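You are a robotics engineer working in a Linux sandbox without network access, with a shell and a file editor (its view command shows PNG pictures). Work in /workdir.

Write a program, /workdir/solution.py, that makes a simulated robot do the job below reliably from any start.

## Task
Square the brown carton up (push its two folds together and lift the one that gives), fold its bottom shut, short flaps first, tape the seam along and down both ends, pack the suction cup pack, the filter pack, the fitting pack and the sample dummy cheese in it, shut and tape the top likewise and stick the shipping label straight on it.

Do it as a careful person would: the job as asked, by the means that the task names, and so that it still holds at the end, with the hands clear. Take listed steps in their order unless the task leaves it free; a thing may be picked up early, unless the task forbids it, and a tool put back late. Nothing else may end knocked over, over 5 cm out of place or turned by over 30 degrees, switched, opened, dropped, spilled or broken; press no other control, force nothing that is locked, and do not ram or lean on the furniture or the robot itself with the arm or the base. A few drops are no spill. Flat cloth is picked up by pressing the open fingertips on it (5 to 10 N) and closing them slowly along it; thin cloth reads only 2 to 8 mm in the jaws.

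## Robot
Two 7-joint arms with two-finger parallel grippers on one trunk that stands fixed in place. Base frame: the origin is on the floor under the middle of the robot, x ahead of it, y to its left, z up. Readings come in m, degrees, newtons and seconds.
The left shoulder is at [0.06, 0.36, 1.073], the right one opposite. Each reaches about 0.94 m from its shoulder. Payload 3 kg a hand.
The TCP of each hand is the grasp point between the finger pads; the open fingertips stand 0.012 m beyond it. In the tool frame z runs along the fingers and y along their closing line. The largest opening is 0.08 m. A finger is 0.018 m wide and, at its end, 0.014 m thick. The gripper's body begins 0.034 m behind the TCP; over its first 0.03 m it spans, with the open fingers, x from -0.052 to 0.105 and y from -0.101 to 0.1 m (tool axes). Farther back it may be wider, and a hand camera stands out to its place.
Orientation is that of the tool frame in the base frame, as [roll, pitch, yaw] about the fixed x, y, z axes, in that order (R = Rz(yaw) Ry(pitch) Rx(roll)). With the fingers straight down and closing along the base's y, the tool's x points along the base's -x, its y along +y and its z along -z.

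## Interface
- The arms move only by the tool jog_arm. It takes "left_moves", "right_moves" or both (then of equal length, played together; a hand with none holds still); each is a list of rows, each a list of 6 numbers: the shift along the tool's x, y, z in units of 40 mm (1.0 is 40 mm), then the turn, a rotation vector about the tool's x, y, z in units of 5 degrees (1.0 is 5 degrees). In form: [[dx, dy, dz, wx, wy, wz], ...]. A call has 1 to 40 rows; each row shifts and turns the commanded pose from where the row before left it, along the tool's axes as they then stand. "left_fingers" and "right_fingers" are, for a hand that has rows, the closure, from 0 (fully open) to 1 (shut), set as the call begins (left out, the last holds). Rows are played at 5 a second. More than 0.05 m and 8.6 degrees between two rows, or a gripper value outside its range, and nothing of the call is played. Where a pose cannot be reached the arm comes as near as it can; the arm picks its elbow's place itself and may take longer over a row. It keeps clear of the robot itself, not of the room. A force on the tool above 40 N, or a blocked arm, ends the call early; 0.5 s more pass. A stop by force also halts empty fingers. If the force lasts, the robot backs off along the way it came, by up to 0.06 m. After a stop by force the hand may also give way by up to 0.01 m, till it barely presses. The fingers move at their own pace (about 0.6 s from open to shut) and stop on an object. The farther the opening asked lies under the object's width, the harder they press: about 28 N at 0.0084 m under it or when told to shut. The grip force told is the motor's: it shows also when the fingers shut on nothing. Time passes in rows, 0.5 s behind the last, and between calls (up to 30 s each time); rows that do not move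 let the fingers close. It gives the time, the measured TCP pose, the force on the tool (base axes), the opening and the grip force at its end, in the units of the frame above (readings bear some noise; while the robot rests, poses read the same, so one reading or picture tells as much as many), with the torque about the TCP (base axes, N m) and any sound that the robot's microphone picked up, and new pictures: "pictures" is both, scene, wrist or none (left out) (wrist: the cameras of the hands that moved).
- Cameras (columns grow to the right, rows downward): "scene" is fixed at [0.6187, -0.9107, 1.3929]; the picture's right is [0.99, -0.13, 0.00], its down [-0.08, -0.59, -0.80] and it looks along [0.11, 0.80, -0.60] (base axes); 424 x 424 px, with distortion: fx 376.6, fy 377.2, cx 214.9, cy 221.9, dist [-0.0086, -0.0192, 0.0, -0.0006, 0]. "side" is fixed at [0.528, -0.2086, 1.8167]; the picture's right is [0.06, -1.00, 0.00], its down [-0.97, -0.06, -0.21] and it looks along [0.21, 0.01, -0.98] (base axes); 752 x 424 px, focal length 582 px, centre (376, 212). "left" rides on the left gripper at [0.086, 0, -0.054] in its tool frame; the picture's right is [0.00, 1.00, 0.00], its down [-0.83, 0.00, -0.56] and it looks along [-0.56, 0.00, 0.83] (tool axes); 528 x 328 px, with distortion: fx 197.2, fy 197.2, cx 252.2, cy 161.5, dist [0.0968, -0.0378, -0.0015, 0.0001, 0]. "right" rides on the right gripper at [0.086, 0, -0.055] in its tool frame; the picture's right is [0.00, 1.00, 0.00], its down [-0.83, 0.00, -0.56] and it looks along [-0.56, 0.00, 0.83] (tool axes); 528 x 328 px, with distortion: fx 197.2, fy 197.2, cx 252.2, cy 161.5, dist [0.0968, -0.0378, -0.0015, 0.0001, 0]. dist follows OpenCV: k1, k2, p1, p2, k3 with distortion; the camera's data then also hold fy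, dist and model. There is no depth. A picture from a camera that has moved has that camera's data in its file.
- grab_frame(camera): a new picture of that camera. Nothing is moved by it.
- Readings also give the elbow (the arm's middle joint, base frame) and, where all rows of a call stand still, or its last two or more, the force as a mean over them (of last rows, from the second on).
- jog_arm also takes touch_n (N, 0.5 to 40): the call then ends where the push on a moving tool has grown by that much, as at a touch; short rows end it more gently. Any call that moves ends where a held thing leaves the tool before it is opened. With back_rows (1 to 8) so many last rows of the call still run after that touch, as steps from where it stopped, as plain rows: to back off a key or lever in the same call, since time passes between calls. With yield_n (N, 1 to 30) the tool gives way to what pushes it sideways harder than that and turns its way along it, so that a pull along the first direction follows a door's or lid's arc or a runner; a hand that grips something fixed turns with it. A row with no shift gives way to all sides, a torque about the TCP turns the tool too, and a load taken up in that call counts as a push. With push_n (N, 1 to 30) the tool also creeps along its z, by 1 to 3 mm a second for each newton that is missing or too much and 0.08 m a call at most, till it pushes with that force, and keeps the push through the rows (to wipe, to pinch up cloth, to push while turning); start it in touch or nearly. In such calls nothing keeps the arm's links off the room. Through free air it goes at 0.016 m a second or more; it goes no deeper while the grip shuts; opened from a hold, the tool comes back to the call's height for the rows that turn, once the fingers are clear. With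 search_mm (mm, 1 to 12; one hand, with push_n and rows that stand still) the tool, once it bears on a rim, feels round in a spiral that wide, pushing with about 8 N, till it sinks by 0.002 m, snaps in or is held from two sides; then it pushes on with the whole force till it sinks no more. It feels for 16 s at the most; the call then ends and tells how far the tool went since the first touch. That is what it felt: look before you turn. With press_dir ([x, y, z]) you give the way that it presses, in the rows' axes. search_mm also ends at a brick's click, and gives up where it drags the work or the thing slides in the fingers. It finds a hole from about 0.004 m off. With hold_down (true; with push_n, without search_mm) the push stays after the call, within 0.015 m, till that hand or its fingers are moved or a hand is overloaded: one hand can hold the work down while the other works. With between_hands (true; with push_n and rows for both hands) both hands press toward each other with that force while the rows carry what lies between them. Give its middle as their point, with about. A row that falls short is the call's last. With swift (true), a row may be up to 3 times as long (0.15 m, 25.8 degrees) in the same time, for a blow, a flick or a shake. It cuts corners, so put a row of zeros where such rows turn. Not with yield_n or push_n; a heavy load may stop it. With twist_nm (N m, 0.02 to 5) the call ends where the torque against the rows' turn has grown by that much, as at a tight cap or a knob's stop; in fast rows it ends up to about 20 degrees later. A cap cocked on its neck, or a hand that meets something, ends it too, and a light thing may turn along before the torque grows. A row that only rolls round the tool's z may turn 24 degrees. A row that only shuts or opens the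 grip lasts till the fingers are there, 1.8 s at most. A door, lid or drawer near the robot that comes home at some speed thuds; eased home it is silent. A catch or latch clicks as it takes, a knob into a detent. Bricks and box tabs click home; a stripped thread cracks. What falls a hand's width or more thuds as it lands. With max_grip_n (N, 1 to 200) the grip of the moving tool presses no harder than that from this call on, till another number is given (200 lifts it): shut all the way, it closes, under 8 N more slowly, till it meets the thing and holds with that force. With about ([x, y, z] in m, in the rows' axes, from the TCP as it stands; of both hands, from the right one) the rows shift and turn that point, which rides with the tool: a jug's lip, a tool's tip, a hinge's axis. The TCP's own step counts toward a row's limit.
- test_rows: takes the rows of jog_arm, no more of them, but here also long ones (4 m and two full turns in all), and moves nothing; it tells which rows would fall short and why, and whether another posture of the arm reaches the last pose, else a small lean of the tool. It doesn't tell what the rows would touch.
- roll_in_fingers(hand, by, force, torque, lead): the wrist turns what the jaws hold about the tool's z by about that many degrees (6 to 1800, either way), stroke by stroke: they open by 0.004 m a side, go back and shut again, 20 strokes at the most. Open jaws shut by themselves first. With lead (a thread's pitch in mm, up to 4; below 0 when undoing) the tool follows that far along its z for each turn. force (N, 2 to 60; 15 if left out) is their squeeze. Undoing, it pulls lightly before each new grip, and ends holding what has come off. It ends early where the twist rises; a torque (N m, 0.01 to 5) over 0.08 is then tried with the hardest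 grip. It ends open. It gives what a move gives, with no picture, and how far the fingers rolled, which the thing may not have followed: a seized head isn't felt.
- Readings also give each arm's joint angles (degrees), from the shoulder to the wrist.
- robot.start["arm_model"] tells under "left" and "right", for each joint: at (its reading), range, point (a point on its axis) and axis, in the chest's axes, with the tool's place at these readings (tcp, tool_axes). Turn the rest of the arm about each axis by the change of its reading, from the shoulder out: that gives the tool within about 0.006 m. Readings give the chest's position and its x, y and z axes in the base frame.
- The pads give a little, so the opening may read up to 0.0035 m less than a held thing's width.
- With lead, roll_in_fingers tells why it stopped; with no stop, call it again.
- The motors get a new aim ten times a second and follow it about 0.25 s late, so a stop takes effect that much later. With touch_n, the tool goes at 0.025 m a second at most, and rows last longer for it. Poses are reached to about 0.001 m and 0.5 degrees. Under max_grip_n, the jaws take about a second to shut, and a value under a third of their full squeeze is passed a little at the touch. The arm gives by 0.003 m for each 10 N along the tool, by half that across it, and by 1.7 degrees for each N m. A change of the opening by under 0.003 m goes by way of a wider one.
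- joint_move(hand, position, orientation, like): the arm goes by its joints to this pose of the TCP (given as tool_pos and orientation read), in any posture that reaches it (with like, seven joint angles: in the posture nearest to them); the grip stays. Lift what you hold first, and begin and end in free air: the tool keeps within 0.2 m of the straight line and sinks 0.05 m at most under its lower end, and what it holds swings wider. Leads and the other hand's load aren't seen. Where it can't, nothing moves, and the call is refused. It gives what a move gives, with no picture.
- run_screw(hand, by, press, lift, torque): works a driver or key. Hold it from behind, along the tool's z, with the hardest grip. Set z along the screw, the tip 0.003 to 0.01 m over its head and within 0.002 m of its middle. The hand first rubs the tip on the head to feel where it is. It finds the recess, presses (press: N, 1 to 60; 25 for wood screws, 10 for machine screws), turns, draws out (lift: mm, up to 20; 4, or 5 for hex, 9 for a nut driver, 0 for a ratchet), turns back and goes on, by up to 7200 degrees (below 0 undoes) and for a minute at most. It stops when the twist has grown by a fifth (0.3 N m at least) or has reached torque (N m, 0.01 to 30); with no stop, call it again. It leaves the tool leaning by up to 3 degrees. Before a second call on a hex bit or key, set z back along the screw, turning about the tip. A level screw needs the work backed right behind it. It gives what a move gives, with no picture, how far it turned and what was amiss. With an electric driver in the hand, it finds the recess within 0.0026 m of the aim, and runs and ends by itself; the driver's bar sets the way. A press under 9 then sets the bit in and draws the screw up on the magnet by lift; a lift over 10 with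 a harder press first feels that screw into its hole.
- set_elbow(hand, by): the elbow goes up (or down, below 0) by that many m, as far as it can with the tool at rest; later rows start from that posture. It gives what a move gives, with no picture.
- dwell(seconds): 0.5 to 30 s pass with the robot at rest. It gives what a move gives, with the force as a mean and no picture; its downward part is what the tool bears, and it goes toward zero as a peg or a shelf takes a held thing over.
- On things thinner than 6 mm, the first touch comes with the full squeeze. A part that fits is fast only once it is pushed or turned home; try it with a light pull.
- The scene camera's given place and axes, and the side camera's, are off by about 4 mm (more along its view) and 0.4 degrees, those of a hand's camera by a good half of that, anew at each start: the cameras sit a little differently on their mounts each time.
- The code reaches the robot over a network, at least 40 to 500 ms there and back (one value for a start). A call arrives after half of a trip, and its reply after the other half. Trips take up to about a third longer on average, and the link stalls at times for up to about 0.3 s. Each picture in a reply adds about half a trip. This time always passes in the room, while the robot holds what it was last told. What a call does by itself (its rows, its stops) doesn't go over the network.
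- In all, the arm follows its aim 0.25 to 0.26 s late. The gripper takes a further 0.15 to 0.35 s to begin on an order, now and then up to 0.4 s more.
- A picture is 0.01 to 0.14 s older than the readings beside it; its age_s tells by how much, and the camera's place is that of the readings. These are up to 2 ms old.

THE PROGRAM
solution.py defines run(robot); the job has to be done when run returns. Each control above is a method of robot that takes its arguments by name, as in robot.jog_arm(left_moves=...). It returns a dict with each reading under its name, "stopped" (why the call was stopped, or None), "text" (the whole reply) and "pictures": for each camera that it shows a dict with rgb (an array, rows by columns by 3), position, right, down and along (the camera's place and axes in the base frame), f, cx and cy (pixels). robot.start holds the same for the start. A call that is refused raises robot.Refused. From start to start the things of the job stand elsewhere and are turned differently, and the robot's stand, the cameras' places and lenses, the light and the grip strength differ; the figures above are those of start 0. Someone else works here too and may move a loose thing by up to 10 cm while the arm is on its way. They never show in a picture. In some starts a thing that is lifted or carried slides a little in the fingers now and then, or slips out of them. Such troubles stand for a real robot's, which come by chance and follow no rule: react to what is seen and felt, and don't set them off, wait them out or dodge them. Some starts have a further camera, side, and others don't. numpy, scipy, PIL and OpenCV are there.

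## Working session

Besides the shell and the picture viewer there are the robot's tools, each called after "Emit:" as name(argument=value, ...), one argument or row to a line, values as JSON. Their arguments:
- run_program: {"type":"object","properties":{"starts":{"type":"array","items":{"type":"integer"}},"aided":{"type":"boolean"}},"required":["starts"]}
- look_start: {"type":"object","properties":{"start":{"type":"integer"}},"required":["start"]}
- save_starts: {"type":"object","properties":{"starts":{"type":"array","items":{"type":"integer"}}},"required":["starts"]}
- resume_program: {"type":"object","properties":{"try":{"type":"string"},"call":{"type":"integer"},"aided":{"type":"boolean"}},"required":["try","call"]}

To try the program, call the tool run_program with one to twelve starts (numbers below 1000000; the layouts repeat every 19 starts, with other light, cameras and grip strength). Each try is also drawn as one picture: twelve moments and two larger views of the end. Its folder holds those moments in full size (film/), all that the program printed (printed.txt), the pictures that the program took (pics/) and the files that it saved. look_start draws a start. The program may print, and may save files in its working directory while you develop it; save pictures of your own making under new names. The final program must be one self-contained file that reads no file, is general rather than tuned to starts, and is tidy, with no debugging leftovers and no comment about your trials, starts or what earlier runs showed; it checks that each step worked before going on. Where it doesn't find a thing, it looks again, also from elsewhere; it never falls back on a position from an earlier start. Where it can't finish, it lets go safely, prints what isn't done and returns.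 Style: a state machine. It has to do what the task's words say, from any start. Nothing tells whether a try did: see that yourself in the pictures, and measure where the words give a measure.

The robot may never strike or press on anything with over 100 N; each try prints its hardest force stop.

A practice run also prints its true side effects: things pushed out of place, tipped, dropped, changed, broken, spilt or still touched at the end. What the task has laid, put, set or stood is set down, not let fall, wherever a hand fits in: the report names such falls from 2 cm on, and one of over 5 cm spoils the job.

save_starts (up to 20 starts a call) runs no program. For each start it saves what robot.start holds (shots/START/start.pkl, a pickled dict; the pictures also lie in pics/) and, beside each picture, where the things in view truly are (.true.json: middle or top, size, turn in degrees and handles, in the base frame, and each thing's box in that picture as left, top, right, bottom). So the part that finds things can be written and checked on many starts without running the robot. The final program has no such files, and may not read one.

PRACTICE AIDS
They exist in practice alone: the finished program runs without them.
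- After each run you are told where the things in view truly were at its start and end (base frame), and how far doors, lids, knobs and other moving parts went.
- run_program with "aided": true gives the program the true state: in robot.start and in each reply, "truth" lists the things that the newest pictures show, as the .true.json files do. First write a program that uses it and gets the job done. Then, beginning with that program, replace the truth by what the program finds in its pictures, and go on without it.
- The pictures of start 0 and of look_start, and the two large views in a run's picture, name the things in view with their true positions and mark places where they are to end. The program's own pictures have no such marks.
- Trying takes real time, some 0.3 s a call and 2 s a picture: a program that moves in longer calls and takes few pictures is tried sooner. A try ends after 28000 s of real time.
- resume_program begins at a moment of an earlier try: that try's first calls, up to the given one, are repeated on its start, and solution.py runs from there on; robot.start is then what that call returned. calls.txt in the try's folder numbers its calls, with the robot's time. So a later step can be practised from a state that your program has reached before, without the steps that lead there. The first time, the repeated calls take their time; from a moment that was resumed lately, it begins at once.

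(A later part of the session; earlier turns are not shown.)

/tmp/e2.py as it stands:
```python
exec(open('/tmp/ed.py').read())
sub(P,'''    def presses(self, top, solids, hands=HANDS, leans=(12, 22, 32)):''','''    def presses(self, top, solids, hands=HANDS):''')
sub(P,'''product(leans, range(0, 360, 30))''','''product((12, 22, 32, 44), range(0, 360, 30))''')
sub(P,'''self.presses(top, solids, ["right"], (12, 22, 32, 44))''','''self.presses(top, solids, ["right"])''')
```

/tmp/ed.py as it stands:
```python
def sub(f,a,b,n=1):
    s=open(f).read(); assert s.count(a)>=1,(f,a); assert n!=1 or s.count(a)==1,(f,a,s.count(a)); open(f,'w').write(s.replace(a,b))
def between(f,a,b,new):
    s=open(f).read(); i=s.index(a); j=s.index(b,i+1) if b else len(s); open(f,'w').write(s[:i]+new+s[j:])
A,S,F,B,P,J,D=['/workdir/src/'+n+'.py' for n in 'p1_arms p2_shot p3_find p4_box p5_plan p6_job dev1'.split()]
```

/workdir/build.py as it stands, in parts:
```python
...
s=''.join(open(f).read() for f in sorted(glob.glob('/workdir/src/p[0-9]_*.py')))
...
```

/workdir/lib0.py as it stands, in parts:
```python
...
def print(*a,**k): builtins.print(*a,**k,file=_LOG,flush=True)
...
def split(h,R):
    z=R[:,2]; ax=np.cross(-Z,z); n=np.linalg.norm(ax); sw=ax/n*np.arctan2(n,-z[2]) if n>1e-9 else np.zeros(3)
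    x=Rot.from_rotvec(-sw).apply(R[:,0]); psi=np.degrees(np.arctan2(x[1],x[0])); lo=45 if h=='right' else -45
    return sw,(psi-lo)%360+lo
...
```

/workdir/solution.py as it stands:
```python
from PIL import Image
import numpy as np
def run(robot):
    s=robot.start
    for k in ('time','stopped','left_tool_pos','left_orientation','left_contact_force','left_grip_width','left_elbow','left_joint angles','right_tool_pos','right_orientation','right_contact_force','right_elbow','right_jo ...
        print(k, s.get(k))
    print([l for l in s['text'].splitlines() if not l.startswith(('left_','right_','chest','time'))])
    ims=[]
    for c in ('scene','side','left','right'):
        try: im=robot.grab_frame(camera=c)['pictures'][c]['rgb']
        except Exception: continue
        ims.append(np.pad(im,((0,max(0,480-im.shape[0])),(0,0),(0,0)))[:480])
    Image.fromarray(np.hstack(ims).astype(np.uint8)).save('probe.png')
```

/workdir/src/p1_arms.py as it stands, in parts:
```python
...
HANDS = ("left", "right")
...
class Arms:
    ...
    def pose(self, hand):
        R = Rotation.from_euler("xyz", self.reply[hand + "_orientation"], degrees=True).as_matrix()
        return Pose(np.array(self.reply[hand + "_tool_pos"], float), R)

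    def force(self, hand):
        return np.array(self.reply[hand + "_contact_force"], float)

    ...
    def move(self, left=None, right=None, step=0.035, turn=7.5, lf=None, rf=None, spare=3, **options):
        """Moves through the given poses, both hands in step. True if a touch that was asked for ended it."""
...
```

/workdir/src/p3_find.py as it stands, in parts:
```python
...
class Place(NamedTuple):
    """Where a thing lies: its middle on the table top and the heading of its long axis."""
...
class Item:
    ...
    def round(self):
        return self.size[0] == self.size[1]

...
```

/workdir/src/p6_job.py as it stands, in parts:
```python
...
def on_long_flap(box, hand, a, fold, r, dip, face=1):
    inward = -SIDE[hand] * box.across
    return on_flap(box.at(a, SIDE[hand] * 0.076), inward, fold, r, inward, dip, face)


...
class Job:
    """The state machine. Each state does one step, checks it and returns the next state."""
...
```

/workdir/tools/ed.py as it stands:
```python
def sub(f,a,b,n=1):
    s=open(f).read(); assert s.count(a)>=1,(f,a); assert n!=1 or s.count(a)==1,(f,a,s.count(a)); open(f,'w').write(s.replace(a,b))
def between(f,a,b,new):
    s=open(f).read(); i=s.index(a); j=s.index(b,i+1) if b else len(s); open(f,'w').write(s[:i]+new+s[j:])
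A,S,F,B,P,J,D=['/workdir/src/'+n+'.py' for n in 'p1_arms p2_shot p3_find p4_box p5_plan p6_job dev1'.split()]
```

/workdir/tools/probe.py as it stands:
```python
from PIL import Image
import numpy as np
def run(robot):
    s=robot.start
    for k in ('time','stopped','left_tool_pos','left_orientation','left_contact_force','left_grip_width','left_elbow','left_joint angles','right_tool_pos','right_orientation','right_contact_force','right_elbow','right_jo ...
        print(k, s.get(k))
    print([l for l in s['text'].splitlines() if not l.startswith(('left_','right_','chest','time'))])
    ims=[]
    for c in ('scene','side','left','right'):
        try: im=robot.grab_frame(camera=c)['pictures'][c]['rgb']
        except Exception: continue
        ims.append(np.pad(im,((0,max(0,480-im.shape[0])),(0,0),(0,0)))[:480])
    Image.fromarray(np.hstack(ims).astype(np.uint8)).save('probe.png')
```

```bash
cd /workdir && cat build.py && cat > /tmp/mk.sh <<'E'
#!/bin/bash
# usage: mk.sh experiment.py
cd /workdir; cat src/p1_arms.py src/p2_shot.py src/p3_find.py src/p4_box.py src/p5_plan.py src/p6_job.py $1 > solution.py
E
chmod +x /tmp/mk.sh; cat > /tmp/e1.py <<'E'

def show(job,tag):
    a=job.arms; o=job.robot.grab_frame(camera='scene'); t=o.get('truth'); t={x['name']:x for x in (t['things'] if isinstance(t,dict) else t)}
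    c=t.get('brown carton',{})
    print(tag,np.round(a.pose('left').p,3),a.force('left'),np.round(a.pose('right').p,3),a.force('right'),c.get('centre'),c.get('yaw'),c.get('tilt'),*sorted(''.join(w[0] for w in k.split()[2:4])+'='+str(round(v['now'])) for k,v in t.items() if 'now' in v and 'bottom' in k))
def run(robot):
    job=Job(robot); arms=job.arms; box=Place(np.array([.698,-.2102,.9125]),0.)
    stages=((20, 60), (-10, 62), (-40, 66), (-65, 72), (-90, 80), (-112, 85))
    show(job,'start')
    for fold in (5,-5,-15,-25,-35,-45,-55,-65,-90,-112):
        dip=np.interp(-fold,[-s[0] for s in stages],[s[1] for s in stages])
        arms.move(*[on_long_flap(box,h,-.015,fold,.058,dip,-1) for h in HANDS],step=.01); show(job,fold)
E
/tmp/mk.sh /tmp/e1.py
```

```text
import sys,re,base64,glob,argparse
ap=argparse.ArgumentParser(); ap.add_argument('--stop',default=''); ap.add_argument('--resume'); ap.add_argument('--first',default=''); ap.add_argument('--truthbox',action='store_true'); ap.add_argument('--final',action='store_true'); ap.add_argument('--extra')
a=ap.parse_args()
s=''.join(open(f).read() for f in sorted(glob.glob('/workdir/src/p[0-9]_*.py')))
if not a.final:
    job=open('/workdir/src/p6_job.py').read()
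    states=sorted(set(re.findall(r'(?:return|else|=) self\.(\w+)(?= if|\n)',job))&set(re.findall(r'def (\w+)\(self\):',job))|{'survey'})
    res=base64.b64encode(open(glob.glob(a.resume)[0],'rb').read()).decode() if a.resume else None
    s+=open('/workdir/src/dev0.py').read()+f"STATES={states!r}\nSTOP={a.stop.split(',')!r}\nFIRST={a.first!r}\nAIDED_BOX={a.truthbox}\nRESUME={res!r}\n"+open('/workdir/src/dev1.py').read()
    if a.extra: s+=open(a.extra).read()
    if a.resume: print('resume',glob.glob(a.resume)[0])
open('/workdir/solution.py','w').write(s); compile(s,'solution.py','exec'); print(len(s.splitlines()),'lines')
```

Emit:
resume_program(
  try="082_start216",
  call=61,
  aided=true,
)

```text
start 216: the program ran to its end; ended at 197 s after 21 calls; force stops 0; side effects: sp carton back bottom is still touched; sp carton front bottom is still touched; picture: runs/085_start216/film.png
truly, at the start (base frame, m): brown carton middle [0.704, -0.207, 0.742], turned -58.0 degrees; suction cup pack middle [0.599, 0.212, 0.758], turned 96.0 degrees; brown carton inside top [0.668, -0.229, 0.818], turned -58.0 degrees; filter pack middle [0.658, -0.037, 0.76], turned 18.0 degrees; fitting pack middle [0.664, 0.085, 0.754], turned -16.0 degrees; sample dummy cheese middle [0.765, 0.033, 0.758], turned 11.0 degrees; shipping label middle [0.894, 0.159, 0.815], turned -115.0 degrees; brown carton left bottom flap middle [0.618, -0.225, 0.748], turned to 0.0 degrees (shut 90.0, open 0.0); brown carton front bottom flap middle [0.631, -0.253, 0.742], turned to 0.0 degrees (shut 90.0, open 0.0); brown carton left wall middle [0.688, -0.181, 0.748], turned to 2.0 degrees (shut 90.0, open 0.0); brown carton back bottom flap middle [0.711, -0.379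, 0.751], turned to 0.0 degrees (shut 90.0, open 0.0); brown carton left top flap middle [0.757, -0.137, 0.748], turned to 0.0 degrees (shut 90.0, open 0.0); brown carton right bottom flap middle [0.73, -0.403, 0.744], turned to -0.0 degrees (shut 90.0, open 0.0); brown carton back wall middle [0.784, -0.333, 0.751], turned to 178.0 degrees (shut 90.0, open 0.0); brown carton front top flap middle [0.777, -0.16, 0.742], turned to 0.0 degrees (shut 90.0, open 0.0)
truly, at the end (base frame, m): brown carton middle [0.697, -0.287, 0.864], turned 0.0 degrees; suction cup pack middle [0.599, 0.212, 0.758], turned 96.0 degrees; brown carton inside top [0.697, -0.21, 0.906], turned 0.0 degrees; filter pack middle [0.626, 0.02, 0.76], turned 16.0 degrees; fitting pack middle [0.664, 0.085, 0.754], turned -16.0 degrees; shipping label middle [0.894, 0.159, 0.815], turned -115.0 degrees; brown carton back bottom flap middle [0.696, -0.096, 0.901], turned to -106.2 degrees (shut 90.0, open 0.0); brown carton front bottom flap middle [0.697, -0.323, 0.9], turned to -108.5 degrees (shut 90.0, open 0.0); brown carton back wall middle [0.696, -0.133, 0.864], turned to 89.9 degrees (shut 90.0, open 0.0); brown carton front top flap middle [0.697, -0.286, 0.778], turned to 0.6 degrees (shut 90.0, open 0.0); brown carton back top flap middle [0.696, -0.133, 0.778], turned to 0.0 degrees (shut 90.0, open 0.0); brown carton left bottom flap middle [0.589, -0.21, 0.946], turned to -1.4 degrees (shut 90.0, open 0.0); brown carton left wall middle [0.59, -0.21, 0.864], turned to 90.1 degrees (shut 90.0, open 0.0); brown carton right bottom flap middle [0.804, -0.21, 0.946], turned to -1.3 degrees (shut 90.0, open 0.0); brown carton right wall middle [0.803, -0.209, 0.864], turned to 90.1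 degrees (shut 90.0, open 0.0); brown carton left top flap middle [0.59, -0.21, 0.781], turned to 0.0 degrees (shut 90.0, open 0.0)
truly, parts that move: brown carton left bottom flap turns from 90 (shut) to 0 (open) degrees: 0 at the start, -1.5 to 0 on the way, -1.4 at the end; brown carton front bottom flap turns from 90 (shut) to 0 (open) degrees: 0 at the start, -108.5 to 0.1 on the way, -108.5 at the end; brown carton left wall turns from 90 (shut) to 0 (open) degrees: 2 at the start, 2 to 91.4 on the way, 90.1 at the end; brown carton back bottom flap turns from 90 (shut) to 0 (open) degrees: 0 at the start, -106.2 to 0 on the way, -106.2 at the end; brown carton left top flap turns from 90 (shut) to 0 (open) degrees: 0 at the start, 0 to 0 on the way, 0 at the end; brown carton right bottom flap turns from 90 (shut) to 0 (open) degrees: -0 at the start, -1.3 to -0 on the way, -1.3 at the end; brown carton back wall turns from 90 (shut) to 0 (open) degrees: 178 at the start, 88.6 to 178 on the way, 89.9 at the end; brown carton front top flap turns from 90 (shut) to 0 (open) degrees: 0 at the start, 0 to 0.6 on the way, 0.6 at the end
start [ 0.684 -0.155  0.974] [ 1.1 -0.5  0.6] [ 0.681 -0.264  0.974] [-0.5  0.6 -0.2] [0.698, -0.287, 0.864] 0.0 90 bb=0 fb=0 lb=-2 rb=-1
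5 [ 0.683 -0.143  0.979] [ 0.9 -1.3  0.3] [ 0.683 -0.278  0.979] [-1.3  2.   1.1] [0.698, -0.287, 0.864] 0.0 90 bb=-6 fb=-7 lb=-2 rb=-1
-5 [ 0.682 -0.135  0.983] [ 0.6 -2.9  1.5] [ 0.683 -0.286  0.981] [-0.4  3.1  0.9] [0.698, -0.288, 0.864] 0.0 90 bb=-10 fb=-11 lb=-2 rb=-1
-15 [ 0.683 -0.126  0.984] [-0.3 -5.   0.3] [ 0.683 -0.296  0.981] [-0.8  3.7  1.4] [0.697, -0.288, 0.864] 0.0 90 bb=-16 fb=-17 lb=-2 rb=-1
-25 [ 0.682 -0.116  0.982] [ 0.7 -4.5  0.8] [ 0.683 -0.305  0.98 ] [0.4 5.1 0.7] [0.697, -0.288, 0.864] 0.0 90 bb=-23 fb=-24 lb=-2 rb=-1
-35 [ 0.683 -0.106  0.979] [ 0.9 -6.2  0.1] [ 0.684 -0.314  0.977] [-0.5  5.5  0.4] [0.697, -0.286, 0.864] 0.0 90 bb=-30 fb=-34 lb=-2 rb=-1
-45 [ 0.683 -0.097  0.975] [-0.2 -4.6  1.7] [ 0.683 -0.324  0.972] [0.6 5.4 1.8] [0.697, -0.286, 0.864] 0.0 90 bb=-40 fb=-44 lb=-2 rb=-1
-55 [ 0.684 -0.09   0.968] [-0.3 -4.6  2.8] [ 0.684 -0.332  0.965] [-0.7  3.7  2.1] [0.697, -0.286, 0.864] 0.0 90 bb=-50 fb=-54 lb=-2 rb=-1
-65 [ 0.684 -0.082  0.959] [-0.1 -4.5  2.6] [ 0.684 -0.339  0.956] [-1.8  3.   3.8] [0.697, -0.286, 0.864] 0.0 90 bb=-61 fb=-64 lb=-2 rb=-1
-90 [ 0.684 -0.074  0.932] [-0.4 -2.4  4.3] [ 0.685 -0.346  0.93 ] [-0.5  2.3  4.1] [0.697, -0.286, 0.864] 0.0 90 bb=-86 fb=-88 lb=-2 rb=-1
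-112 [ 0.685 -0.077  0.912] [ 0.8 -0.9  5.4] [ 0.685 -0.344  0.909] [1.9 0.6 4.7] [0.697, -0.287, 0.864] 0.0 90 bb=-106 fb=-108 lb=-1 rb=-1
```

```bash
cd /workdir && sed -n 1,6p /tmp/e1.py | head -5 > /tmp/e0.py && cat > /tmp/e2b.py <<'E'
def run(robot):
    job=Job(robot); arms=job.arms; box=Place(np.array([.698,-.2102+OFF,.9125]),0.)
    ways=[[on_long_flap(box,h,-.015,*s,-1) for s in STAGES] for h in HANDS]
    for a,b in CUTS:
        arms.move(*[w[a:b] for w in ways],step=STEP); show(job,b)
E
cat > /tmp/v.sh <<'E'
#!/bin/bash
(cat /tmp/e0.py; echo "$1"; cat ${2:-/tmp/e2b.py}) > /tmp/e2.py; /tmp/mk.sh /tmp/e2.py
E
chmod +x /tmp/v.sh; /tmp/v.sh "OFF=0;STEP=.01;CUTS=[(0,3),(3,9)];STAGES=((20,.058,60),(-10,.058,62),(-40,.058,66),(-65,.058,72),(-90,.058,80),(-112,.058,85))"
```

```text
(no output)
```

Emit:
resume_program(
  try="082_start216",
  call=61,
  aided=true,
)

```text
start 216: the program ran to its end; ended at 189 s after 4 calls; force stops 0; side effects: sp carton back bottom is still touched; sp carton front bottom is still touched; picture: runs/086_start216/film.png
truly, at the start (base frame, m): brown carton middle [0.704, -0.207, 0.742], turned -58.0 degrees; suction cup pack middle [0.599, 0.212, 0.758], turned 96.0 degrees; brown carton inside top [0.668, -0.229, 0.818], turned -58.0 degrees; filter pack middle [0.658, -0.037, 0.76], turned 18.0 degrees; fitting pack middle [0.664, 0.085, 0.754], turned -16.0 degrees; sample dummy cheese middle [0.765, 0.033, 0.758], turned 11.0 degrees; shipping label middle [0.894, 0.159, 0.815], turned -115.0 degrees; brown carton left bottom flap middle [0.618, -0.225, 0.748], turned to 0.0 degrees (shut 90.0, open 0.0); brown carton front bottom flap middle [0.631, -0.253, 0.742], turned to 0.0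 degrees (shut 90.0, open 0.0); brown carton left wall middle [0.688, -0.181, 0.748], turned to 2.0 degrees (shut 90.0, open 0.0); brown carton back bottom flap middle [0.711, -0.379, 0.751], turned to 0.0 degrees (shut 90.0, open 0.0); brown carton left top flap middle [0.757, -0.137, 0.748], turned to 0.0 degrees (shut 90.0, open 0.0); brown carton right bottom flap middle [0.73, -0.403, 0.744], turned to -0.0 degrees (shut 90.0, open 0.0); brown carton back wall middle [0.784, -0.333, 0.751], turned to 178.0 degrees (shut 90.0, open 0.0); brown carton front top flap middle [0.777, -0.16, 0.742], turned to 0.0 degrees (shut 90.0, open 0.0)
truly, at the end (base frame, m): brown carton middle [0.697, -0.292, 0.864], turned 0.0 degrees; suction cup pack middle [0.599, 0.212, 0.758], turned 96.0 degrees; brown carton inside top [0.697, -0.215, 0.906], turned 0.0 degrees; filter pack middle [0.626, 0.02, 0.76], turned 16.0 degrees; fitting pack middle [0.664, 0.085, 0.754], turned -16.0 degrees; shipping label middle [0.894, 0.159, 0.815], turned -115.0 degrees; brown carton front bottom flap middle [0.697, -0.327, 0.898], turned to -111.5 degrees (shut 90.0, open 0.0); brown carton back bottom flap middle [0.696, -0.101, 0.902], turned to -105.5 degrees (shut 90.0, open 0.0); brown carton back wall middle [0.696, -0.138, 0.864], turned to 90.1 degrees (shut 90.0, open 0.0); brown carton front top flap middle [0.697, -0.29, 0.778], turned to 2.2 degrees (shut 90.0, open 0.0); brown carton back top flap middle [0.696, -0.137, 0.778], turned to -1.0 degrees (shut 90.0, open 0.0); brown carton left bottom flap middle [0.589, -0.215, 0.946], turned to -1.4 degrees (shut 90.0, open 0.0); brown carton left wall middle [0.59, -0.215, 0.864], turned to 89.9 degrees (shut 90.0, open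 0.0); brown carton right bottom flap middle [0.804, -0.215, 0.946], turned to -1.3 degrees (shut 90.0, open 0.0); brown carton right wall middle [0.803, -0.215, 0.864], turned to 89.9 degrees (shut 90.0, open 0.0); brown carton left top flap middle [0.59, -0.215, 0.781], turned to 0.0 degrees (shut 90.0, open 0.0)
truly, parts that move: brown carton left bottom flap turns from 90 (shut) to 0 (open) degrees: 0 at the start, -1.5 to 0 on the way, -1.4 at the end; brown carton front bottom flap turns from 90 (shut) to 0 (open) degrees: 0 at the start, -111.5 to 0.1 on the way, -111.5 at the end; brown carton left wall turns from 90 (shut) to 0 (open) degrees: 2 at the start, 2 to 91.4 on the way, 89.9 at the end; brown carton back bottom flap turns from 90 (shut) to 0 (open) degrees: 0 at the start, -105.5 to 0 on the way, -105.5 at the end; brown carton left top flap turns from 90 (shut) to 0 (open) degrees: 0 at the start, 0 to 0 on the way, 0 at the end; brown carton right bottom flap turns from 90 (shut) to 0 (open) degrees: -0 at the start, -1.3 to -0 on the way, -1.3 at the end; brown carton back wall turns from 90 (shut) to 0 (open) degrees: 178 at the start, 88.6 to 178 on the way, 90.1 at the end; brown carton front top flap turns from 90 (shut) to 0 (open) degrees: 0 at the start, 0 to 2.2 on the way, 2.2 at the end
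3 [ 0.683 -0.101  0.976] [ 0.5 -4.3  2.4] [ 0.684 -0.318  0.974] [-1.2  4.5  2.2] [0.697, -0.29, 0.864] 0.0 90 bb=-39 fb=-35 lb=-1 rb=-1
9 [ 0.684 -0.077  0.911] [ 1.3 -0.6  4.3] [ 0.684 -0.344  0.909] [0.8 1.1 6.2] [0.697, -0.292, 0.864] 0.0 90 bb=-106 fb=-112 lb=-1 rb=-1
```

```bash
cd /workdir && /tmp/v.sh "OFF=0.005;STEP=.01;CUTS=[(0,9)];STAGES=((20,.058,60),(-10,.058,62),(-40,.058,66),(-65,.058,72),(-90,.058,80),(-112,.058,85))"
```

```text
(no output)
```

Emit:
resume_program(
  try="082_start216",
  call=61,
  aided=true,
)

```text
start 216: the program ran to its end; ended at 188 s after 2 calls; force stops 0; side effects: sp carton back bottom is still touched; sp carton front bottom is still touched; picture: runs/087_start216/film.png
truly, at the start (base frame, m): brown carton middle [0.704, -0.207, 0.742], turned -58.0 degrees; suction cup pack middle [0.599, 0.212, 0.758], turned 96.0 degrees; brown carton inside top [0.668, -0.229, 0.818], turned -58.0 degrees; filter pack middle [0.658, -0.037, 0.76], turned 18.0 degrees; fitting pack middle [0.664, 0.085, 0.754], turned -16.0 degrees; sample dummy cheese middle [0.765, 0.033, 0.758], turned 11.0 degrees; shipping label middle [0.894, 0.159, 0.815], turned -115.0 degrees; brown carton left bottom flap middle [0.618, -0.225, 0.748], turned to 0.0 degrees (shut 90.0, open 0.0); brown carton front bottom flap middle [0.631, -0.253, 0.742], turned to 0.0 degrees (shut 90.0, open 0.0); brown carton left wall middle [0.688, -0.181, 0.748], turned to 2.0 degrees (shut 90.0, open 0.0); brown carton back bottom flap middle [0.711, -0.379, 0.751], turned to 0.0 degrees (shut 90.0, open 0.0); brown carton left top flap middle [0.757, -0.137, 0.748], turned to 0.0 degrees (shut 90.0, open 0.0); brown carton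 right bottom flap middle [0.73, -0.403, 0.744], turned to -0.0 degrees (shut 90.0, open 0.0); brown carton back wall middle [0.784, -0.333, 0.751], turned to 178.0 degrees (shut 90.0, open 0.0); brown carton front top flap middle [0.777, -0.16, 0.742], turned to 0.0 degrees (shut 90.0, open 0.0)
truly, at the end (base frame, m): brown carton middle [0.695, -0.28, 0.864], turned 0.0 degrees; suction cup pack middle [0.599, 0.212, 0.758], turned 96.0 degrees; brown carton inside top [0.695, -0.204, 0.906], turned 0.0 degrees; filter pack middle [0.626, 0.02, 0.76], turned 16.0 degrees; fitting pack middle [0.664, 0.085, 0.754], turned -16.0 degrees; shipping label middle [0.894, 0.159, 0.815], turned -115.0 degrees; brown carton back bottom flap middle [0.695, -0.09, 0.9], turned to -108.2 degrees (shut 90.0, open 0.0); brown carton front bottom flap middle [0.695, -0.317, 0.9], turned to -108.4 degrees (shut 90.0, open 0.0); brown carton back wall middle [0.695, -0.127, 0.864], turned to 90.1 degrees (shut 90.0, open 0.0); brown carton back top flap middle [0.695, -0.127, 0.778], turned to 0.3 degrees (shut 90.0, open 0.0); brown carton front top flap middle [0.695, -0.28, 0.778], turned to 0.2 degrees (shut 90.0, open 0.0); brown carton left bottom flap middle [0.587, -0.204, 0.946], turned to -1.5 degrees (shut 90.0, open 0.0); brown carton left wall middle [0.588, -0.204, 0.864], turned to 89.9 degrees (shut 90.0, open 0.0); brown carton right bottom flap middle [0.803, -0.204, 0.946], turned to -1.3 degrees (shut 90.0, open 0.0); brown carton right wall middle [0.802, -0.203, 0.864], turned to 89.9 degrees (shut 90.0, open 0.0); brown carton left top flap middle [0.588, -0.204, 0.781], turned to 0.0 degrees (shut 90.0, open 0.0)
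truly, parts that move: brown carton left bottom flap turns from 90 (shut) to 0 (open) degrees: 0 at the start, -1.5 to 0 on the way, -1.5 at the end; brown carton front bottom flap turns from 90 (shut) to 0 (open) degrees: 0 at the start, -108.4 to 0.1 on the way, -108.4 at the end; brown carton left wall turns from 90 (shut) to 0 (open) degrees: 2 at the start, 2 to 91.4 on the way, 89.9 at the end; brown carton back bottom flap turns from 90 (shut) to 0 (open) degrees: 0 at the start, -108.2 to 0 on the way, -108.2 at the end; brown carton left top flap turns from 90 (shut) to 0 (open) degrees: 0 at the start, 0 to 0 on the way, 0 at the end; brown carton right bottom flap turns from 90 (shut) to 0 (open) degrees: -0 at the start, -1.3 to -0 on the way, -1.3 at the end; brown carton back wall turns from 90 (shut) to 0 (open) degrees: 178 at the start, 88.6 to 178 on the way, 90.1 at the end; brown carton front top flap turns from 90 (shut) to 0 (open) degrees: 0 at the start, 0 to 0.2 on the way, 0.2 at the end
9 [ 0.685 -0.073  0.911] [0.7 0.8 5.3] [ 0.684 -0.339  0.909] [0.3 0.2 5.8] [0.695, -0.28, 0.864] 0.0 90 bb=-108 fb=-108 lb=-2 rb=-1
```

```bash
cd /workdir && python3 build.py --stop turn_over && grep -l "a long flap was missed" runs/*/printed.txt | tail -20
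```

```text
2506 lines
runs/082_start216/printed.txt
```

Emit:
run_program(
  starts=[215,216],
)

```text
start 215: the program ran to its end; ended at 438 s after 176 calls; force stops 0; side effects: none; picture: runs/088_start215/film.png
truly, at the start (base frame, m): brown carton middle [0.665, -0.257, 0.742], turned -95.0 degrees; suction cup pack middle [0.634, -0.067, 0.758], turned 103.0 degrees; brown carton inside top [0.623, -0.254, 0.818], turned -95.0 degrees; filter pack middle [0.664, 0.062, 0.76], turned -31.0 degrees; fitting pack middle [0.847, 0.071, 0.754], turned 32.0 degrees; sample dummy cheese middle [0.689, 0.159, 0.758], turned 175.0 degrees; shipping label middle [0.824, -0.052, 0.815], turned -95.0 degrees; brown carton left bottom flap middle [0.585, -0.22, 0.748], turned to 0.0 degrees (shut 90.0, open 0.0); brown carton front bottom flap middle [0.579, -0.25, 0.742], turned to 0.0 degrees (shut 90.0, open 0.0); brown carton back bottom flap middle [0.566, -0.399, 0.751], turned to 0.0 degrees (shut 90.0, open 0.0); brown carton left wall middle [0.668, -0.227, 0.748], turned to 2.0 degrees (shut 90.0, open 0.0); brown carton back wall middle [0.653, -0.407, 0.751], turned to 178.0 degrees (shut 90.0, open 0.0); brown carton left top flap middle [0.75, -0.234, 0.748], turned to 0.0 degrees (shut 90.0, open 0.0); brown carton front top flap middle [0.751, -0.265, 0.742], turned to 0.0 degrees (shut 90.0, open 0.0); brown carton back top flap middle [0.739, -0.414, 0.751], turned to 0.0 degrees (shut 90.0, open 0.0)
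truly, at the end (base frame, m): brown carton middle [0.69, -0.328, 0.864], turned 2.0 degrees; suction cup pack middle [0.572, -0.003, 0.758], turned 102.0 degrees; brown carton inside top [0.687, -0.251, 0.906], turned 2.0 degrees; filter pack middle [0.664, 0.062, 0.76], turned -31.0 degrees; fitting pack middle [0.745, 0.111, 0.754], turned 32.0 degrees; sample dummy cheese middle [0.689, 0.159, 0.758], turned 175.0 degrees; shipping label middle [0.824, -0.052, 0.815], turned -95.0 degrees; brown carton right bottom flap middle [0.759, -0.247, 0.908], turned to 89.9 degrees (shut 90.0, open 0.0); brown carton back bottom flap middle [0.692, -0.212, 0.912], turned to 90.2 degrees (shut 90.0, open 0.0); brown carton front bottom flap middle [0.689, -0.29, 0.912], turned to 90.2 degrees (shut 90.0, open 0.0); brown carton right wall middle [0.797, -0.248, 0.864], turned to 87.5 degrees (shut 90.0, open 0.0); brown carton left bottom flap middle [0.622, -0.254, 0.908], turned to 89.9 degrees (shut 90.0, open 0.0); brown carton back wall middle [0.691, -0.174, 0.864], turned to 92.5 degrees (shut 90.0, open 0.0); brown carton right top flap middle [0.797, -0.248, 0.782], turned to -0.0 degrees (shut 90.0, open 0.0); brown carton left wall middle [0.584, -0.254, 0.864], turned to 87.5 degrees (shut 90.0, open 0.0); brown carton back top flap middle [0.691, -0.175, 0.778], turned to 1.5 degrees (shut 90.0, open 0.0)
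truly, parts that move: brown carton left bottom flap turns from 90 (shut) to 0 (open) degrees: 0 at the start, -4.8 to 108.5 on the way, 89.9 at the end; brown carton front bottom flap turns from 90 (shut) to 0 (open) degrees: 0 at the start, -108.3 to 90.3 on the way, 90.2 at the end; brown carton back bottom flap turns from 90 (shut) to 0 (open) degrees: 0 at the start, -109.7 to 90.3 on the way, 90.2 at the end; brown carton left wall turns from 90 (shut) to 0 (open) degrees: 2 at the start, 2 to 135 on the way, 87.5 at the end; brown carton back wall turns from 90 (shut) to 0 (open) degrees: 178 at the start, 45 to 178 on the way, 92.5 at the end; brown carton left top flap turns from 90 (shut) to 0 (open) degrees: 0 at the start, 0 to 0 on the way, 0 at the end; brown carton front top flap turns from 90 (shut) to 0 (open) degrees: 0 at the start, 0 to 2.3 on the way, 1.3 at the end; brown carton back top flap turns from 90 (shut) to 0 (open) degrees: 0 at the start, -0.5 to 2.1 on the way, 1.5 at the end
clear_room: the left hand's jaws read 0.000 m instead of 0.046 m
Not done: pack the suction cup pack; pack the filter pack; pack the fitting pack; pack the sample dummy cheese; shut and tape its top; stick the label on

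start 216: the program ran to its end; ended at 426 s after 171 calls; force stops 0; side effects: none; picture: runs/088_start216/film.png
truly, at the start (base frame, m): brown carton middle [0.704, -0.207, 0.742], turned -58.0 degrees; suction cup pack middle [0.599, 0.212, 0.758], turned 96.0 degrees; brown carton inside top [0.668, -0.229, 0.818], turned -58.0 degrees; filter pack middle [0.658, -0.037, 0.76], turned 18.0 degrees; fitting pack middle [0.664, 0.085, 0.754], turned -16.0 degrees; sample dummy cheese middle [0.765, 0.033, 0.758], turned 11.0 degrees; shipping label middle [0.894, 0.159, 0.815], turned -115.0 degrees; brown carton left bottom flap middle [0.618, -0.225, 0.748], turned to 0.0 degrees (shut 90.0, open 0.0); brown carton front bottom flap middle [0.631, -0.253, 0.742], turned to 0.0 degrees (shut 90.0, open 0.0); brown carton left wall middle [0.688, -0.181, 0.748], turned to 2.0 degrees (shut 90.0, open 0.0); brown carton back bottom flap middle [0.711, -0.379, 0.751], turned to 0.0 degrees (shut 90.0, open 0.0); brown carton left top flap middle [0.757, -0.137, 0.748], turned to 0.0 degrees (shut 90.0, open 0.0); brown carton right bottom flap middle [0.73, -0.403, 0.744], turned to -0.0 degrees (shut 90.0, open 0.0); brown carton back wall middle [0.784, -0.333, 0.751], turned to 178.0 degrees (shut 90.0, open 0.0); brown carton front top flap middle [0.777, -0.16, 0.742], turned to 0.0 degrees (shut 90.0, open 0.0)
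truly, at the end (base frame, m): brown carton middle [0.699, -0.289, 0.864], turned 2.0 degrees; suction cup pack middle [0.599, 0.212, 0.758], turned 96.0 degrees; brown carton inside top [0.697, -0.213, 0.906], turned 2.0 degrees; filter pack middle [0.599, 0.0, 0.76], turned -49.0 degrees; fitting pack middle [0.664, 0.085, 0.754], turned -16.0 degrees; sample dummy cheese middle [0.765, 0.033, 0.758], turned 11.0 degrees; shipping label middle [0.894, 0.159, 0.815], turned -115.0 degrees; brown carton right bottom flap middle [0.767, -0.21, 0.908], turned to 89.9 degrees (shut 90.0, open 0.0); brown carton back bottom flap middle [0.699, -0.174, 0.912], turned to 90.2 degrees (shut 90.0, open 0.0); brown carton front bottom flap middle [0.698, -0.251, 0.912], turned to 90.2 degrees (shut 90.0, open 0.0); brown carton right wall middle [0.805, -0.209, 0.864], turned to 88.5 degrees (shut 90.0, open 0.0); brown carton left bottom flap middle [0.63, -0.215, 0.908], turned to 89.9 degrees (shut 90.0, open 0.0); brown carton back wall middle [0.698, -0.136, 0.864], turned to 91.5 degrees (shut 90.0, open 0.0); brown carton right top flap middle [0.805, -0.209, 0.782], turned to -0.0 degrees (shut 90.0, open 0.0); brown carton left wall middle [0.592, -0.215, 0.864], turned to 88.5 degrees (shut 90.0, open 0.0); brown carton back top flap middle [0.698, -0.137, 0.778], turned to 1.9 degrees (shut 90.0, open 0.0)
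truly, parts that move: brown carton left bottom flap turns from 90 (shut) to 0 (open) degrees: 0 at the start, -4.5 to 109 on the way, 89.9 at the end; brown carton front bottom flap turns from 90 (shut) to 0 (open) degrees: 0 at the start, -111.7 to 90.3 on the way, 90.2 at the end; brown carton left wall turns from 90 (shut) to 0 (open) degrees: 2 at the start, 2 to 135 on the way, 88.5 at the end; brown carton back bottom flap turns from 90 (shut) to 0 (open) degrees: 0 at the start, -105.7 to 90.3 on the way, 90.2 at the end; brown carton left top flap turns from 90 (shut) to 0 (open) degrees: 0 at the start, 0 to 0 on the way, 0 at the end; brown carton right bottom flap turns from 90 (shut) to 0 (open) degrees: -0 at the start, -0.9 to 110.7 on the way, 89.9 at the end; brown carton back wall turns from 90 (shut) to 0 (open) degrees: 178 at the start, 45 to 178 on the way, 91.5 at the end; brown carton front top flap turns from 90 (shut) to 0 (open) degrees: 0 at the start, -0.7 to 3.5 on the way, 1 at the end
Not done: pack the suction cup pack; pack the filter pack; pack the fitting pack; pack the sample dummy cheese; shut and tape its top; stick the label on
```

```bash
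cd /workdir && grep -n "" runs/082_start215/calls.txt | sed -n 118,176p | cut -d: -f2 | awk '{printf "%s:%.1f%s  ", $1, $2-p, ($4=="grab_frame"?"(pic)":""); p=$2}'; echo; awk '/STATE see_seam/,/STATE check_tape/' runs/088_start215/log.txt | cut -c1-170 | sed 's/ q\[[^]]*\]//g'
```

```text
118:303.6  119:1.4  120:1.4  121:1.8  122:1.8  123:1.8  124:1.8  125:1.4  126:2.9  127:1.0  128:1.4  129:1.8  130:2.0  131:1.9  132:4.4  133:1.5  134:2.2  135:2.4  136:2.8  137:3.0  138:2.6  139:2.2  140:1.8  141:3.0  142:1.7  143:1.4  144:1.4  145:1.4  146:1.4  147:1.6  148:1.6  149:1.6  150:1.6  151:1.6  152:1.6  153:1.4  154:2.4  155:7.7  156:4.7  157:1.8  158:1.4  159:3.2  160:0.0(pic)  161:3.8  162:3.6  163:0.1(pic)  164:2.3  165:0.1(pic)  166:1.0  167:6.0  168:0.1(pic)  169:1.1  170:1.4  171:1.5  172:5.6  173:1.6  174:2.8  175:0.0(pic)  176:4.8  
STATE see_seam call 113 t=301 15:53:58 LF 14.9
# 114 travel:1386 t=304 R[0.731 -0.248 1.062] F[-0.5 0.4 -0.5] w0.0797 g0
# 115 look right ['see_seam', 'look_from']
    box [ 0.6898 -0.2524  0.9117] yaw 1.7 skew 0.0 score 0.54 shut 0.018
    box [ 0.6894 -0.2528  0.9117] yaw 1.4 skew 0.0 score 0.54 shut 0.11
STATE take_gun call 115 t=304 15:54:00 LF 15.3
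# 116 travel:1386 t=308 R[0.694 -0.721 0.982] F[-0.1 -0.1 -0.6] w0.0797 g0
# 117 look right ['see_gun', 'look_from']
    find gun (array([ 0.7069, -0.7598,  0.7397]), np.float64(1.7), 0.71) None
# 118 travel_down:1573 t=312 R[0.733 -0.759 0.800] F[0.3 0.3 1.1] w0.0560 g0
# 119 reach_in:1410 t=314 R[0.732 -0.758 0.768] F[-0.1 -0.2 -0.1] w0.0560 g0
# 120 take_gun:1870 t=316 R[0.732 -0.758 0.769] F[0.1 -1.2 -0.6] w0.0219 g20
# 121 take_gun:1873 t=318 R[0.733 -0.760 0.879] F[-0.2 -0.3 -4.4] w0.0219 g21
STATE aim_gun call 121 t=318 15:54:09 LF 16.6
# 122 aim_gun:1921 t=325 R[0.814 -0.248 1.152] F[-0.5 -0.2 -4.1] w0.0219 g21
# 123 look left ['g', 'aim_gun']
    roller -0.0015 tilt 41.0 None
# 124 aim_gun:1932 t=328 R[0.841 -0.246 1.074] F[-0.2 0.1 -4.7] w0.0219 g22
# 125 roller_touch:1910 t=330 R[0.827 -0.249 1.074] F[1.0 0.0 -3.9] w0.0219 g22 STOP touch
    rollerplace 0.1204 -0.0490
STATE tape_far_half call 125 t=330 15:54:18 LF 15.4
    rollerplace 0.1205 -0.0490
# 126 roll_on_end:1951 t=331 R[0.824 -0.248 1.074] F[3.1 -0.4 -4.4] w0.0219 g21
# 127 roll_on_end:1951 t=332 R[0.820 -0.249 1.075] F[3.3 -1.0 -3.7] w0.0221 g21
# 128 roll_on_end:1951 t=334 R[0.816 -0.250 1.075] F[4.2 -0.2 -4.4] w0.0228 g21
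# 129 roll_on_end:1951 t=335 R[0.814 -0.250 1.076] F[3.5 0.8 -4.5] w0.0226 g21
# 130 roll_on_end:1951 t=337 R[0.810 -0.249 1.086] F[4.0 0.1 -4.0] w0.0231 g21 >>heard: rip
# 131 roll_on_end:1951 t=339 R[0.808 -0.249 1.096] F[4.3 0.1 -3.4] w0.0234 g21 >>heard: rip
# 132 roll_on_end:1951 t=341 R[0.805 -0.249 1.108] F[4.3 0.7 -4.1] w0.0235 g21
# 133 roll_on_end:1951 t=343 R[0.803 -0.249 1.117] F[4.1 0.0 -4.9] w0.0238 g21 >>heard: rip
# 134 tape_far_half:1975 t=344 R[0.811 -0.249 1.116] F[0.0 -0.5 -4.0] w0.0217 g21
# 135 tape_far_half:1978 t=347 R[0.777 -0.248 1.143] F[-0.3 -0.3 -4.1] w0.0217 g21
# 136 roller_touch:1910 t=348 R[0.777 -0.249 1.141] F[-1.1 -0.1 -3.5] w0.0217 g20 >>heard: rip STOP touch
    rollerplace 0.1000 0.0184
# 137 roll:1958 t=350 R[0.783 -0.250 1.141] F[-0.1 -0.4 1.5] w0.0217 g21
# 138 roll:1958 t=352 R[0.763 -0.249 1.141] F[-0.4 0.2 4.0] w0.0217 g21
# 139 roll:1958 t=354 R[0.739 -0.251 1.141] F[1.5 0.1 4.3] w0.0217 g21 >>heard: rip
# 140 roll:1958 t=355 R[0.716 -0.252 1.141] F[1.1 0.7 3.7] w0.0217 g20 >>heard: rip
STATE shift_hold call 140 t=355 15:54:34 LF 13.6
# 141 shift_hold:1989 t=360 L[0.686 -0.137 0.966] F[-0.5 -0.1 -0.1] w0.0564 g0
# 142 shift_hold:1992 t=361 L[0.688 -0.186 0.933] F[-0.5 0.1 0.1] w0.0564 g0
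# 143 shift_hold:1993 t=363 L[0.687 -0.187 0.929] F[-3.5 1.6 14.2] w0.0560 g0
STATE tape_near_half call 143 t=363 15:54:39 LF 14.2
# 144 roll:1958 t=366 R[0.671 -0.253 1.138] F[0.9 0.4 3.6] w0.0217 g21 >>heard: rip
# 145 roll:1958 t=369 R[0.608 -0.256 1.129] F[0.6 0.3 -0.3] w0.0217 g21 >>heard: rip, rip
# 146 roll:1958 t=372 R[0.542 -0.257 1.114] F[-0.8 0.4 2.0] w0.0217 g21 >>heard: rip
# 147 roll:1958 t=374 R[0.494 -0.259 1.100] F[0.5 0.8 0.3] w0.0217 g21 >>heard: rip
# 148 roll:1958 t=376 R[0.460 -0.259 1.087] F[1.2 0.1 2.5] w0.0219 g21 >>heard: rip
# 149 roll:1958 t=378 R[0.441 -0.259 1.082] F[-1.8 -0.6 2.8] w0.0219 g22 >>heard: rip
STATE cut_tape call 149 t=378 15:54:49 LF 15.4
# 150 cut_tape:2004 t=381 R[0.416 -0.260 1.061] F[-0.4 0.8 -4.0] w0.0219 g21
# 151 roller_touch:1910 t=383 R[0.428 -0.259 1.060] F[-0.4 -0.5 -4.9] w0.0225 g21 STOP touch
    rollerplace -0.1190 -0.0143
    rollerplace -0.1190 -0.0143
# 152 roll_on_end:1951 t=384 R[0.430 -0.260 1.060] F[-1.8 0.4 -3.6] w0.0225 g20 >>heard: rip
# 153 roll_on_end:1951 t=386 R[0.434 -0.259 1.064] F[-2.5 -0.4 -3.7] w0.0226 g21
# 154 roll_on_end:1951 t=387 R[0.433 -0.260 1.054] F[-3.0 0.4 -2.9] w0.0233 g21
# 155 roll_on_end:1951 t=389 R[0.433 -0.260 1.044] F[-2.3 0.7 -3.8] w0.0236 g21
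# 156 roll_on_end:1951 t=390 R[0.433 -0.260 1.036] F[-3.3 -0.1 -3.9] w0.0243 g21 >>heard: rip
# 157 roll_on_end:1951 t=392 R[0.432 -0.260 1.026] F[-3.4 -0.7 -4.0] w0.0247 g21
# 158 cut_tape:2012 t=394 R[0.443 -0.259 1.035] F[-1.6 -0.2 -4.0] w0.0247 g20
# 159 cut_tape:2012 t=395 R[0.454 -0.260 1.044] F[-1.8 -0.6 -4.5] w0.0245 g21 >>heard: snap
# 160 cut_tape:2013 t=397 R[0.415 -0.261 1.043] F[0.5 0.4 -4.4] w0.0241 g21
# 161 cut_tape:2021 t=399 L[0.683 -0.038 1.041] F[-0.6 -0.3 0.5] w0.0564 g0 R[0.486 -0.258 1.178] F[0.7 1.1 -6.0] w0.0222 g21 q[-28 -33 19 143 68
STATE return_gun call 161 t=399 15:55:01 LF 0.5
# 162 return_gun:2034 t=407 R[0.732 -0.757 0.857] F[0.4 0.5 -3.5] w0.0219 g21
# 163 return_gun:2035 t=412 R[0.731 -0.757 0.770] F[1.0 0.7 0.1] w0.0219 g21 STOP touch
# 164 return_gun:2038 t=415 R[0.730 -0.757 0.768] F[-0.2 -0.2 0.3] w0.0559 g0
# 165 return_gun:2039 t=416 R[0.729 -0.758 0.870] F[0.3 0.8 -0.1] w0.0559 g0
# 166 travel:1386 t=419 R[0.696 -0.719 0.980] F[-0.1 0.7 -0.9] w0.0799 g0
# 167 look right ['see_gun', 'look_from']
    find gun (array([ 0.7102, -0.758 ,  0.7397]), np.float64(2.3), 0.71) None
STATE check_tape call 167 t=419 15:55:12 LF 0.2
```

```bash
cd /workdir && cp tools/probe.py solution.py
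```

```text
(no output)
```

Emit:
resume_program(
  try="082_start215",
  call=142,
)

```text
start 215: the program ran to its end; ended at 354 s after 4 calls; force stops 0; side effects: sp carton back bottom is still touched; sp gun is still touched; picture: runs/089_start215/film.png
truly, at the start (base frame, m): brown carton middle [0.665, -0.257, 0.742], turned -95.0 degrees; suction cup pack middle [0.634, -0.067, 0.758], turned 103.0 degrees; brown carton inside top [0.623, -0.254, 0.818], turned -95.0 degrees; filter pack middle [0.664, 0.062, 0.76], turned -31.0 degrees; fitting pack middle [0.847, 0.071, 0.754], turned 32.0 degrees; sample dummy cheese middle [0.689, 0.159, 0.758], turned 175.0 degrees; shipping label middle [0.824, -0.052, 0.815], turned -95.0 degrees; brown carton left bottom flap middle [0.585, -0.22, 0.748], turned to 0.0 degrees (shut 90.0, open 0.0); brown carton front bottom flap middle [0.579, -0.25, 0.742], turned to 0.0 degrees (shut 90.0, open 0.0); brown carton back bottom flap middle [0.566, -0.399, 0.751], turned to 0.0 degrees (shut 90.0, open 0.0); brown carton left wall middle [0.668, -0.227, 0.748], turned to 2.0 degrees (shut 90.0, open 0.0); brown carton back wall middle [0.653, -0.407, 0.751], turned to 178.0 degrees (shut 90.0, open 0.0); brown carton left top flap middle [0.75, -0.234, 0.748], turned to 0.0 degrees (shut 90.0, open 0.0); brown carton front top flap middle [0.751, -0.265, 0.742], turned to 0.0 degrees (shut 90.0, open 0.0); brown carton back top flap middle [0.739, -0.414, 0.751], turned to 0.0 degrees (shut 90.0, open 0.0)
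truly, at the end (base frame, m): suction cup pack middle [0.59, 0.0, 0.758], turned 111.0 degrees; brown carton inside top [0.689, -0.253, 0.906], turned 1.0 degrees; filter pack middle [0.664, 0.062, 0.76], turned -31.0 degrees; fitting pack middle [0.821, 0.113, 0.754], turned 32.0 degrees; sample dummy cheese middle [0.689, 0.159, 0.758], turned 175.0 degrees; shipping label middle [0.824, -0.052, 0.815], turned -95.0 degrees; brown carton back bottom flap middle [0.694, -0.214, 0.912], turned to 90.3 degrees (shut 90.0, open 0.0); brown carton back wall middle [0.694, -0.176, 0.864], turned to 92.2 degrees (shut 90.0, open 0.0); brown carton right bottom flap middle [0.76, -0.25, 0.908], turned to 90.0 degrees (shut 90.0, open 0.0); blue tape gun middle [0.494, -0.255, 1.027], turned 0.0 degrees; brown carton left bottom flap middle [0.623, -0.255, 0.908], turned to 90.0 degrees (shut 90.0, open 0.0); brown carton front bottom flap middle [0.689, -0.291, 0.912], turned to 90.3 degrees (shut 90.0, open 0.0); brown carton right wall middle [0.799, -0.251, 0.864], turned to 87.8 degrees (shut 90.0, open 0.0); brown carton left wall middle [0.585, -0.254, 0.864], turned to 87.8 degrees (shut 90.0, open 0.0); brown carton back top flap middle [0.694, -0.176, 0.778], turned to 0.1 degrees (shut 90.0, open 0.0); brown carton right top flap middle [0.799, -0.252, 0.781], turned to -0.0 degrees (shut 90.0, open 0.0)
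truly, parts that move: brown carton left bottom flap turns from 90 (shut) to 0 (open) degrees: 0 at the start, -4.6 to 108.5 on the way, 90 at the end; brown carton front bottom flap turns from 90 (shut) to 0 (open) degrees: 0 at the start, -108.6 to 90.3 on the way, 90.3 at the end; brown carton back bottom flap turns from 90 (shut) to 0 (open) degrees: 0 at the start, -106.6 to 90.3 on the way, 90.3 at the end; brown carton left wall turns from 90 (shut) to 0 (open) degrees: 2 at the start, 2 to 134.8 on the way, 87.8 at the end; brown carton back wall turns from 90 (shut) to 0 (open) degrees: 178 at the start, 45.2 to 178 on the way, 92.2 at the end; brown carton left top flap turns from 90 (shut) to 0 (open) degrees: 0 at the start, 0 to 0 on the way, 0 at the end; brown carton front top flap turns from 90 (shut) to 0 (open) degrees: 0 at the start, -0.1 to 2.3 on the way, 1.3 at the end; brown carton back top flap turns from 90 (shut) to 0 (open) degrees: 0 at the start, -1.2 to 1.8 on the way, 0.1 at the end
time 353.6
stopped stopped in row 5 (right hand): the force on the tool changed by as much as was asked; the commanded pose now lies on the row's line, as far along as the tool got
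left_tool_pos [0.6914, -0.1864, 0.9286]
left_orientation [179.8, 35.6, 90.7]
left_contact_force [-2.3, 0.2, 14.4]
left_grip_width 0.0566
left_elbow [0.3498, 0.2368, 1.1762]
left_joint angles [13.9, 60.2, 37.7, 66.2, -3.0, 39.7, -58.1]
right_tool_pos [0.4292, -0.2535, 1.0606]
right_orientation [117.4, -30.6, 134.7]
right_contact_force [1.0, -0.9, -3.4]
right_elbow [-0.0624, -0.2899, 1.3679]
right_joint angles [-19.8, -39.0, 16.9, 167.8, 93.8, 64.1, 0.0]
right_grip_width 0.0221
["right joints allow a turn about the tool's z of: [120.0, -210.0]", "stopped in row 5 (right hand): the force on the tool changed by as much as was asked; the commanded pose now lies on the row's line, as far along as the tool got"]
```

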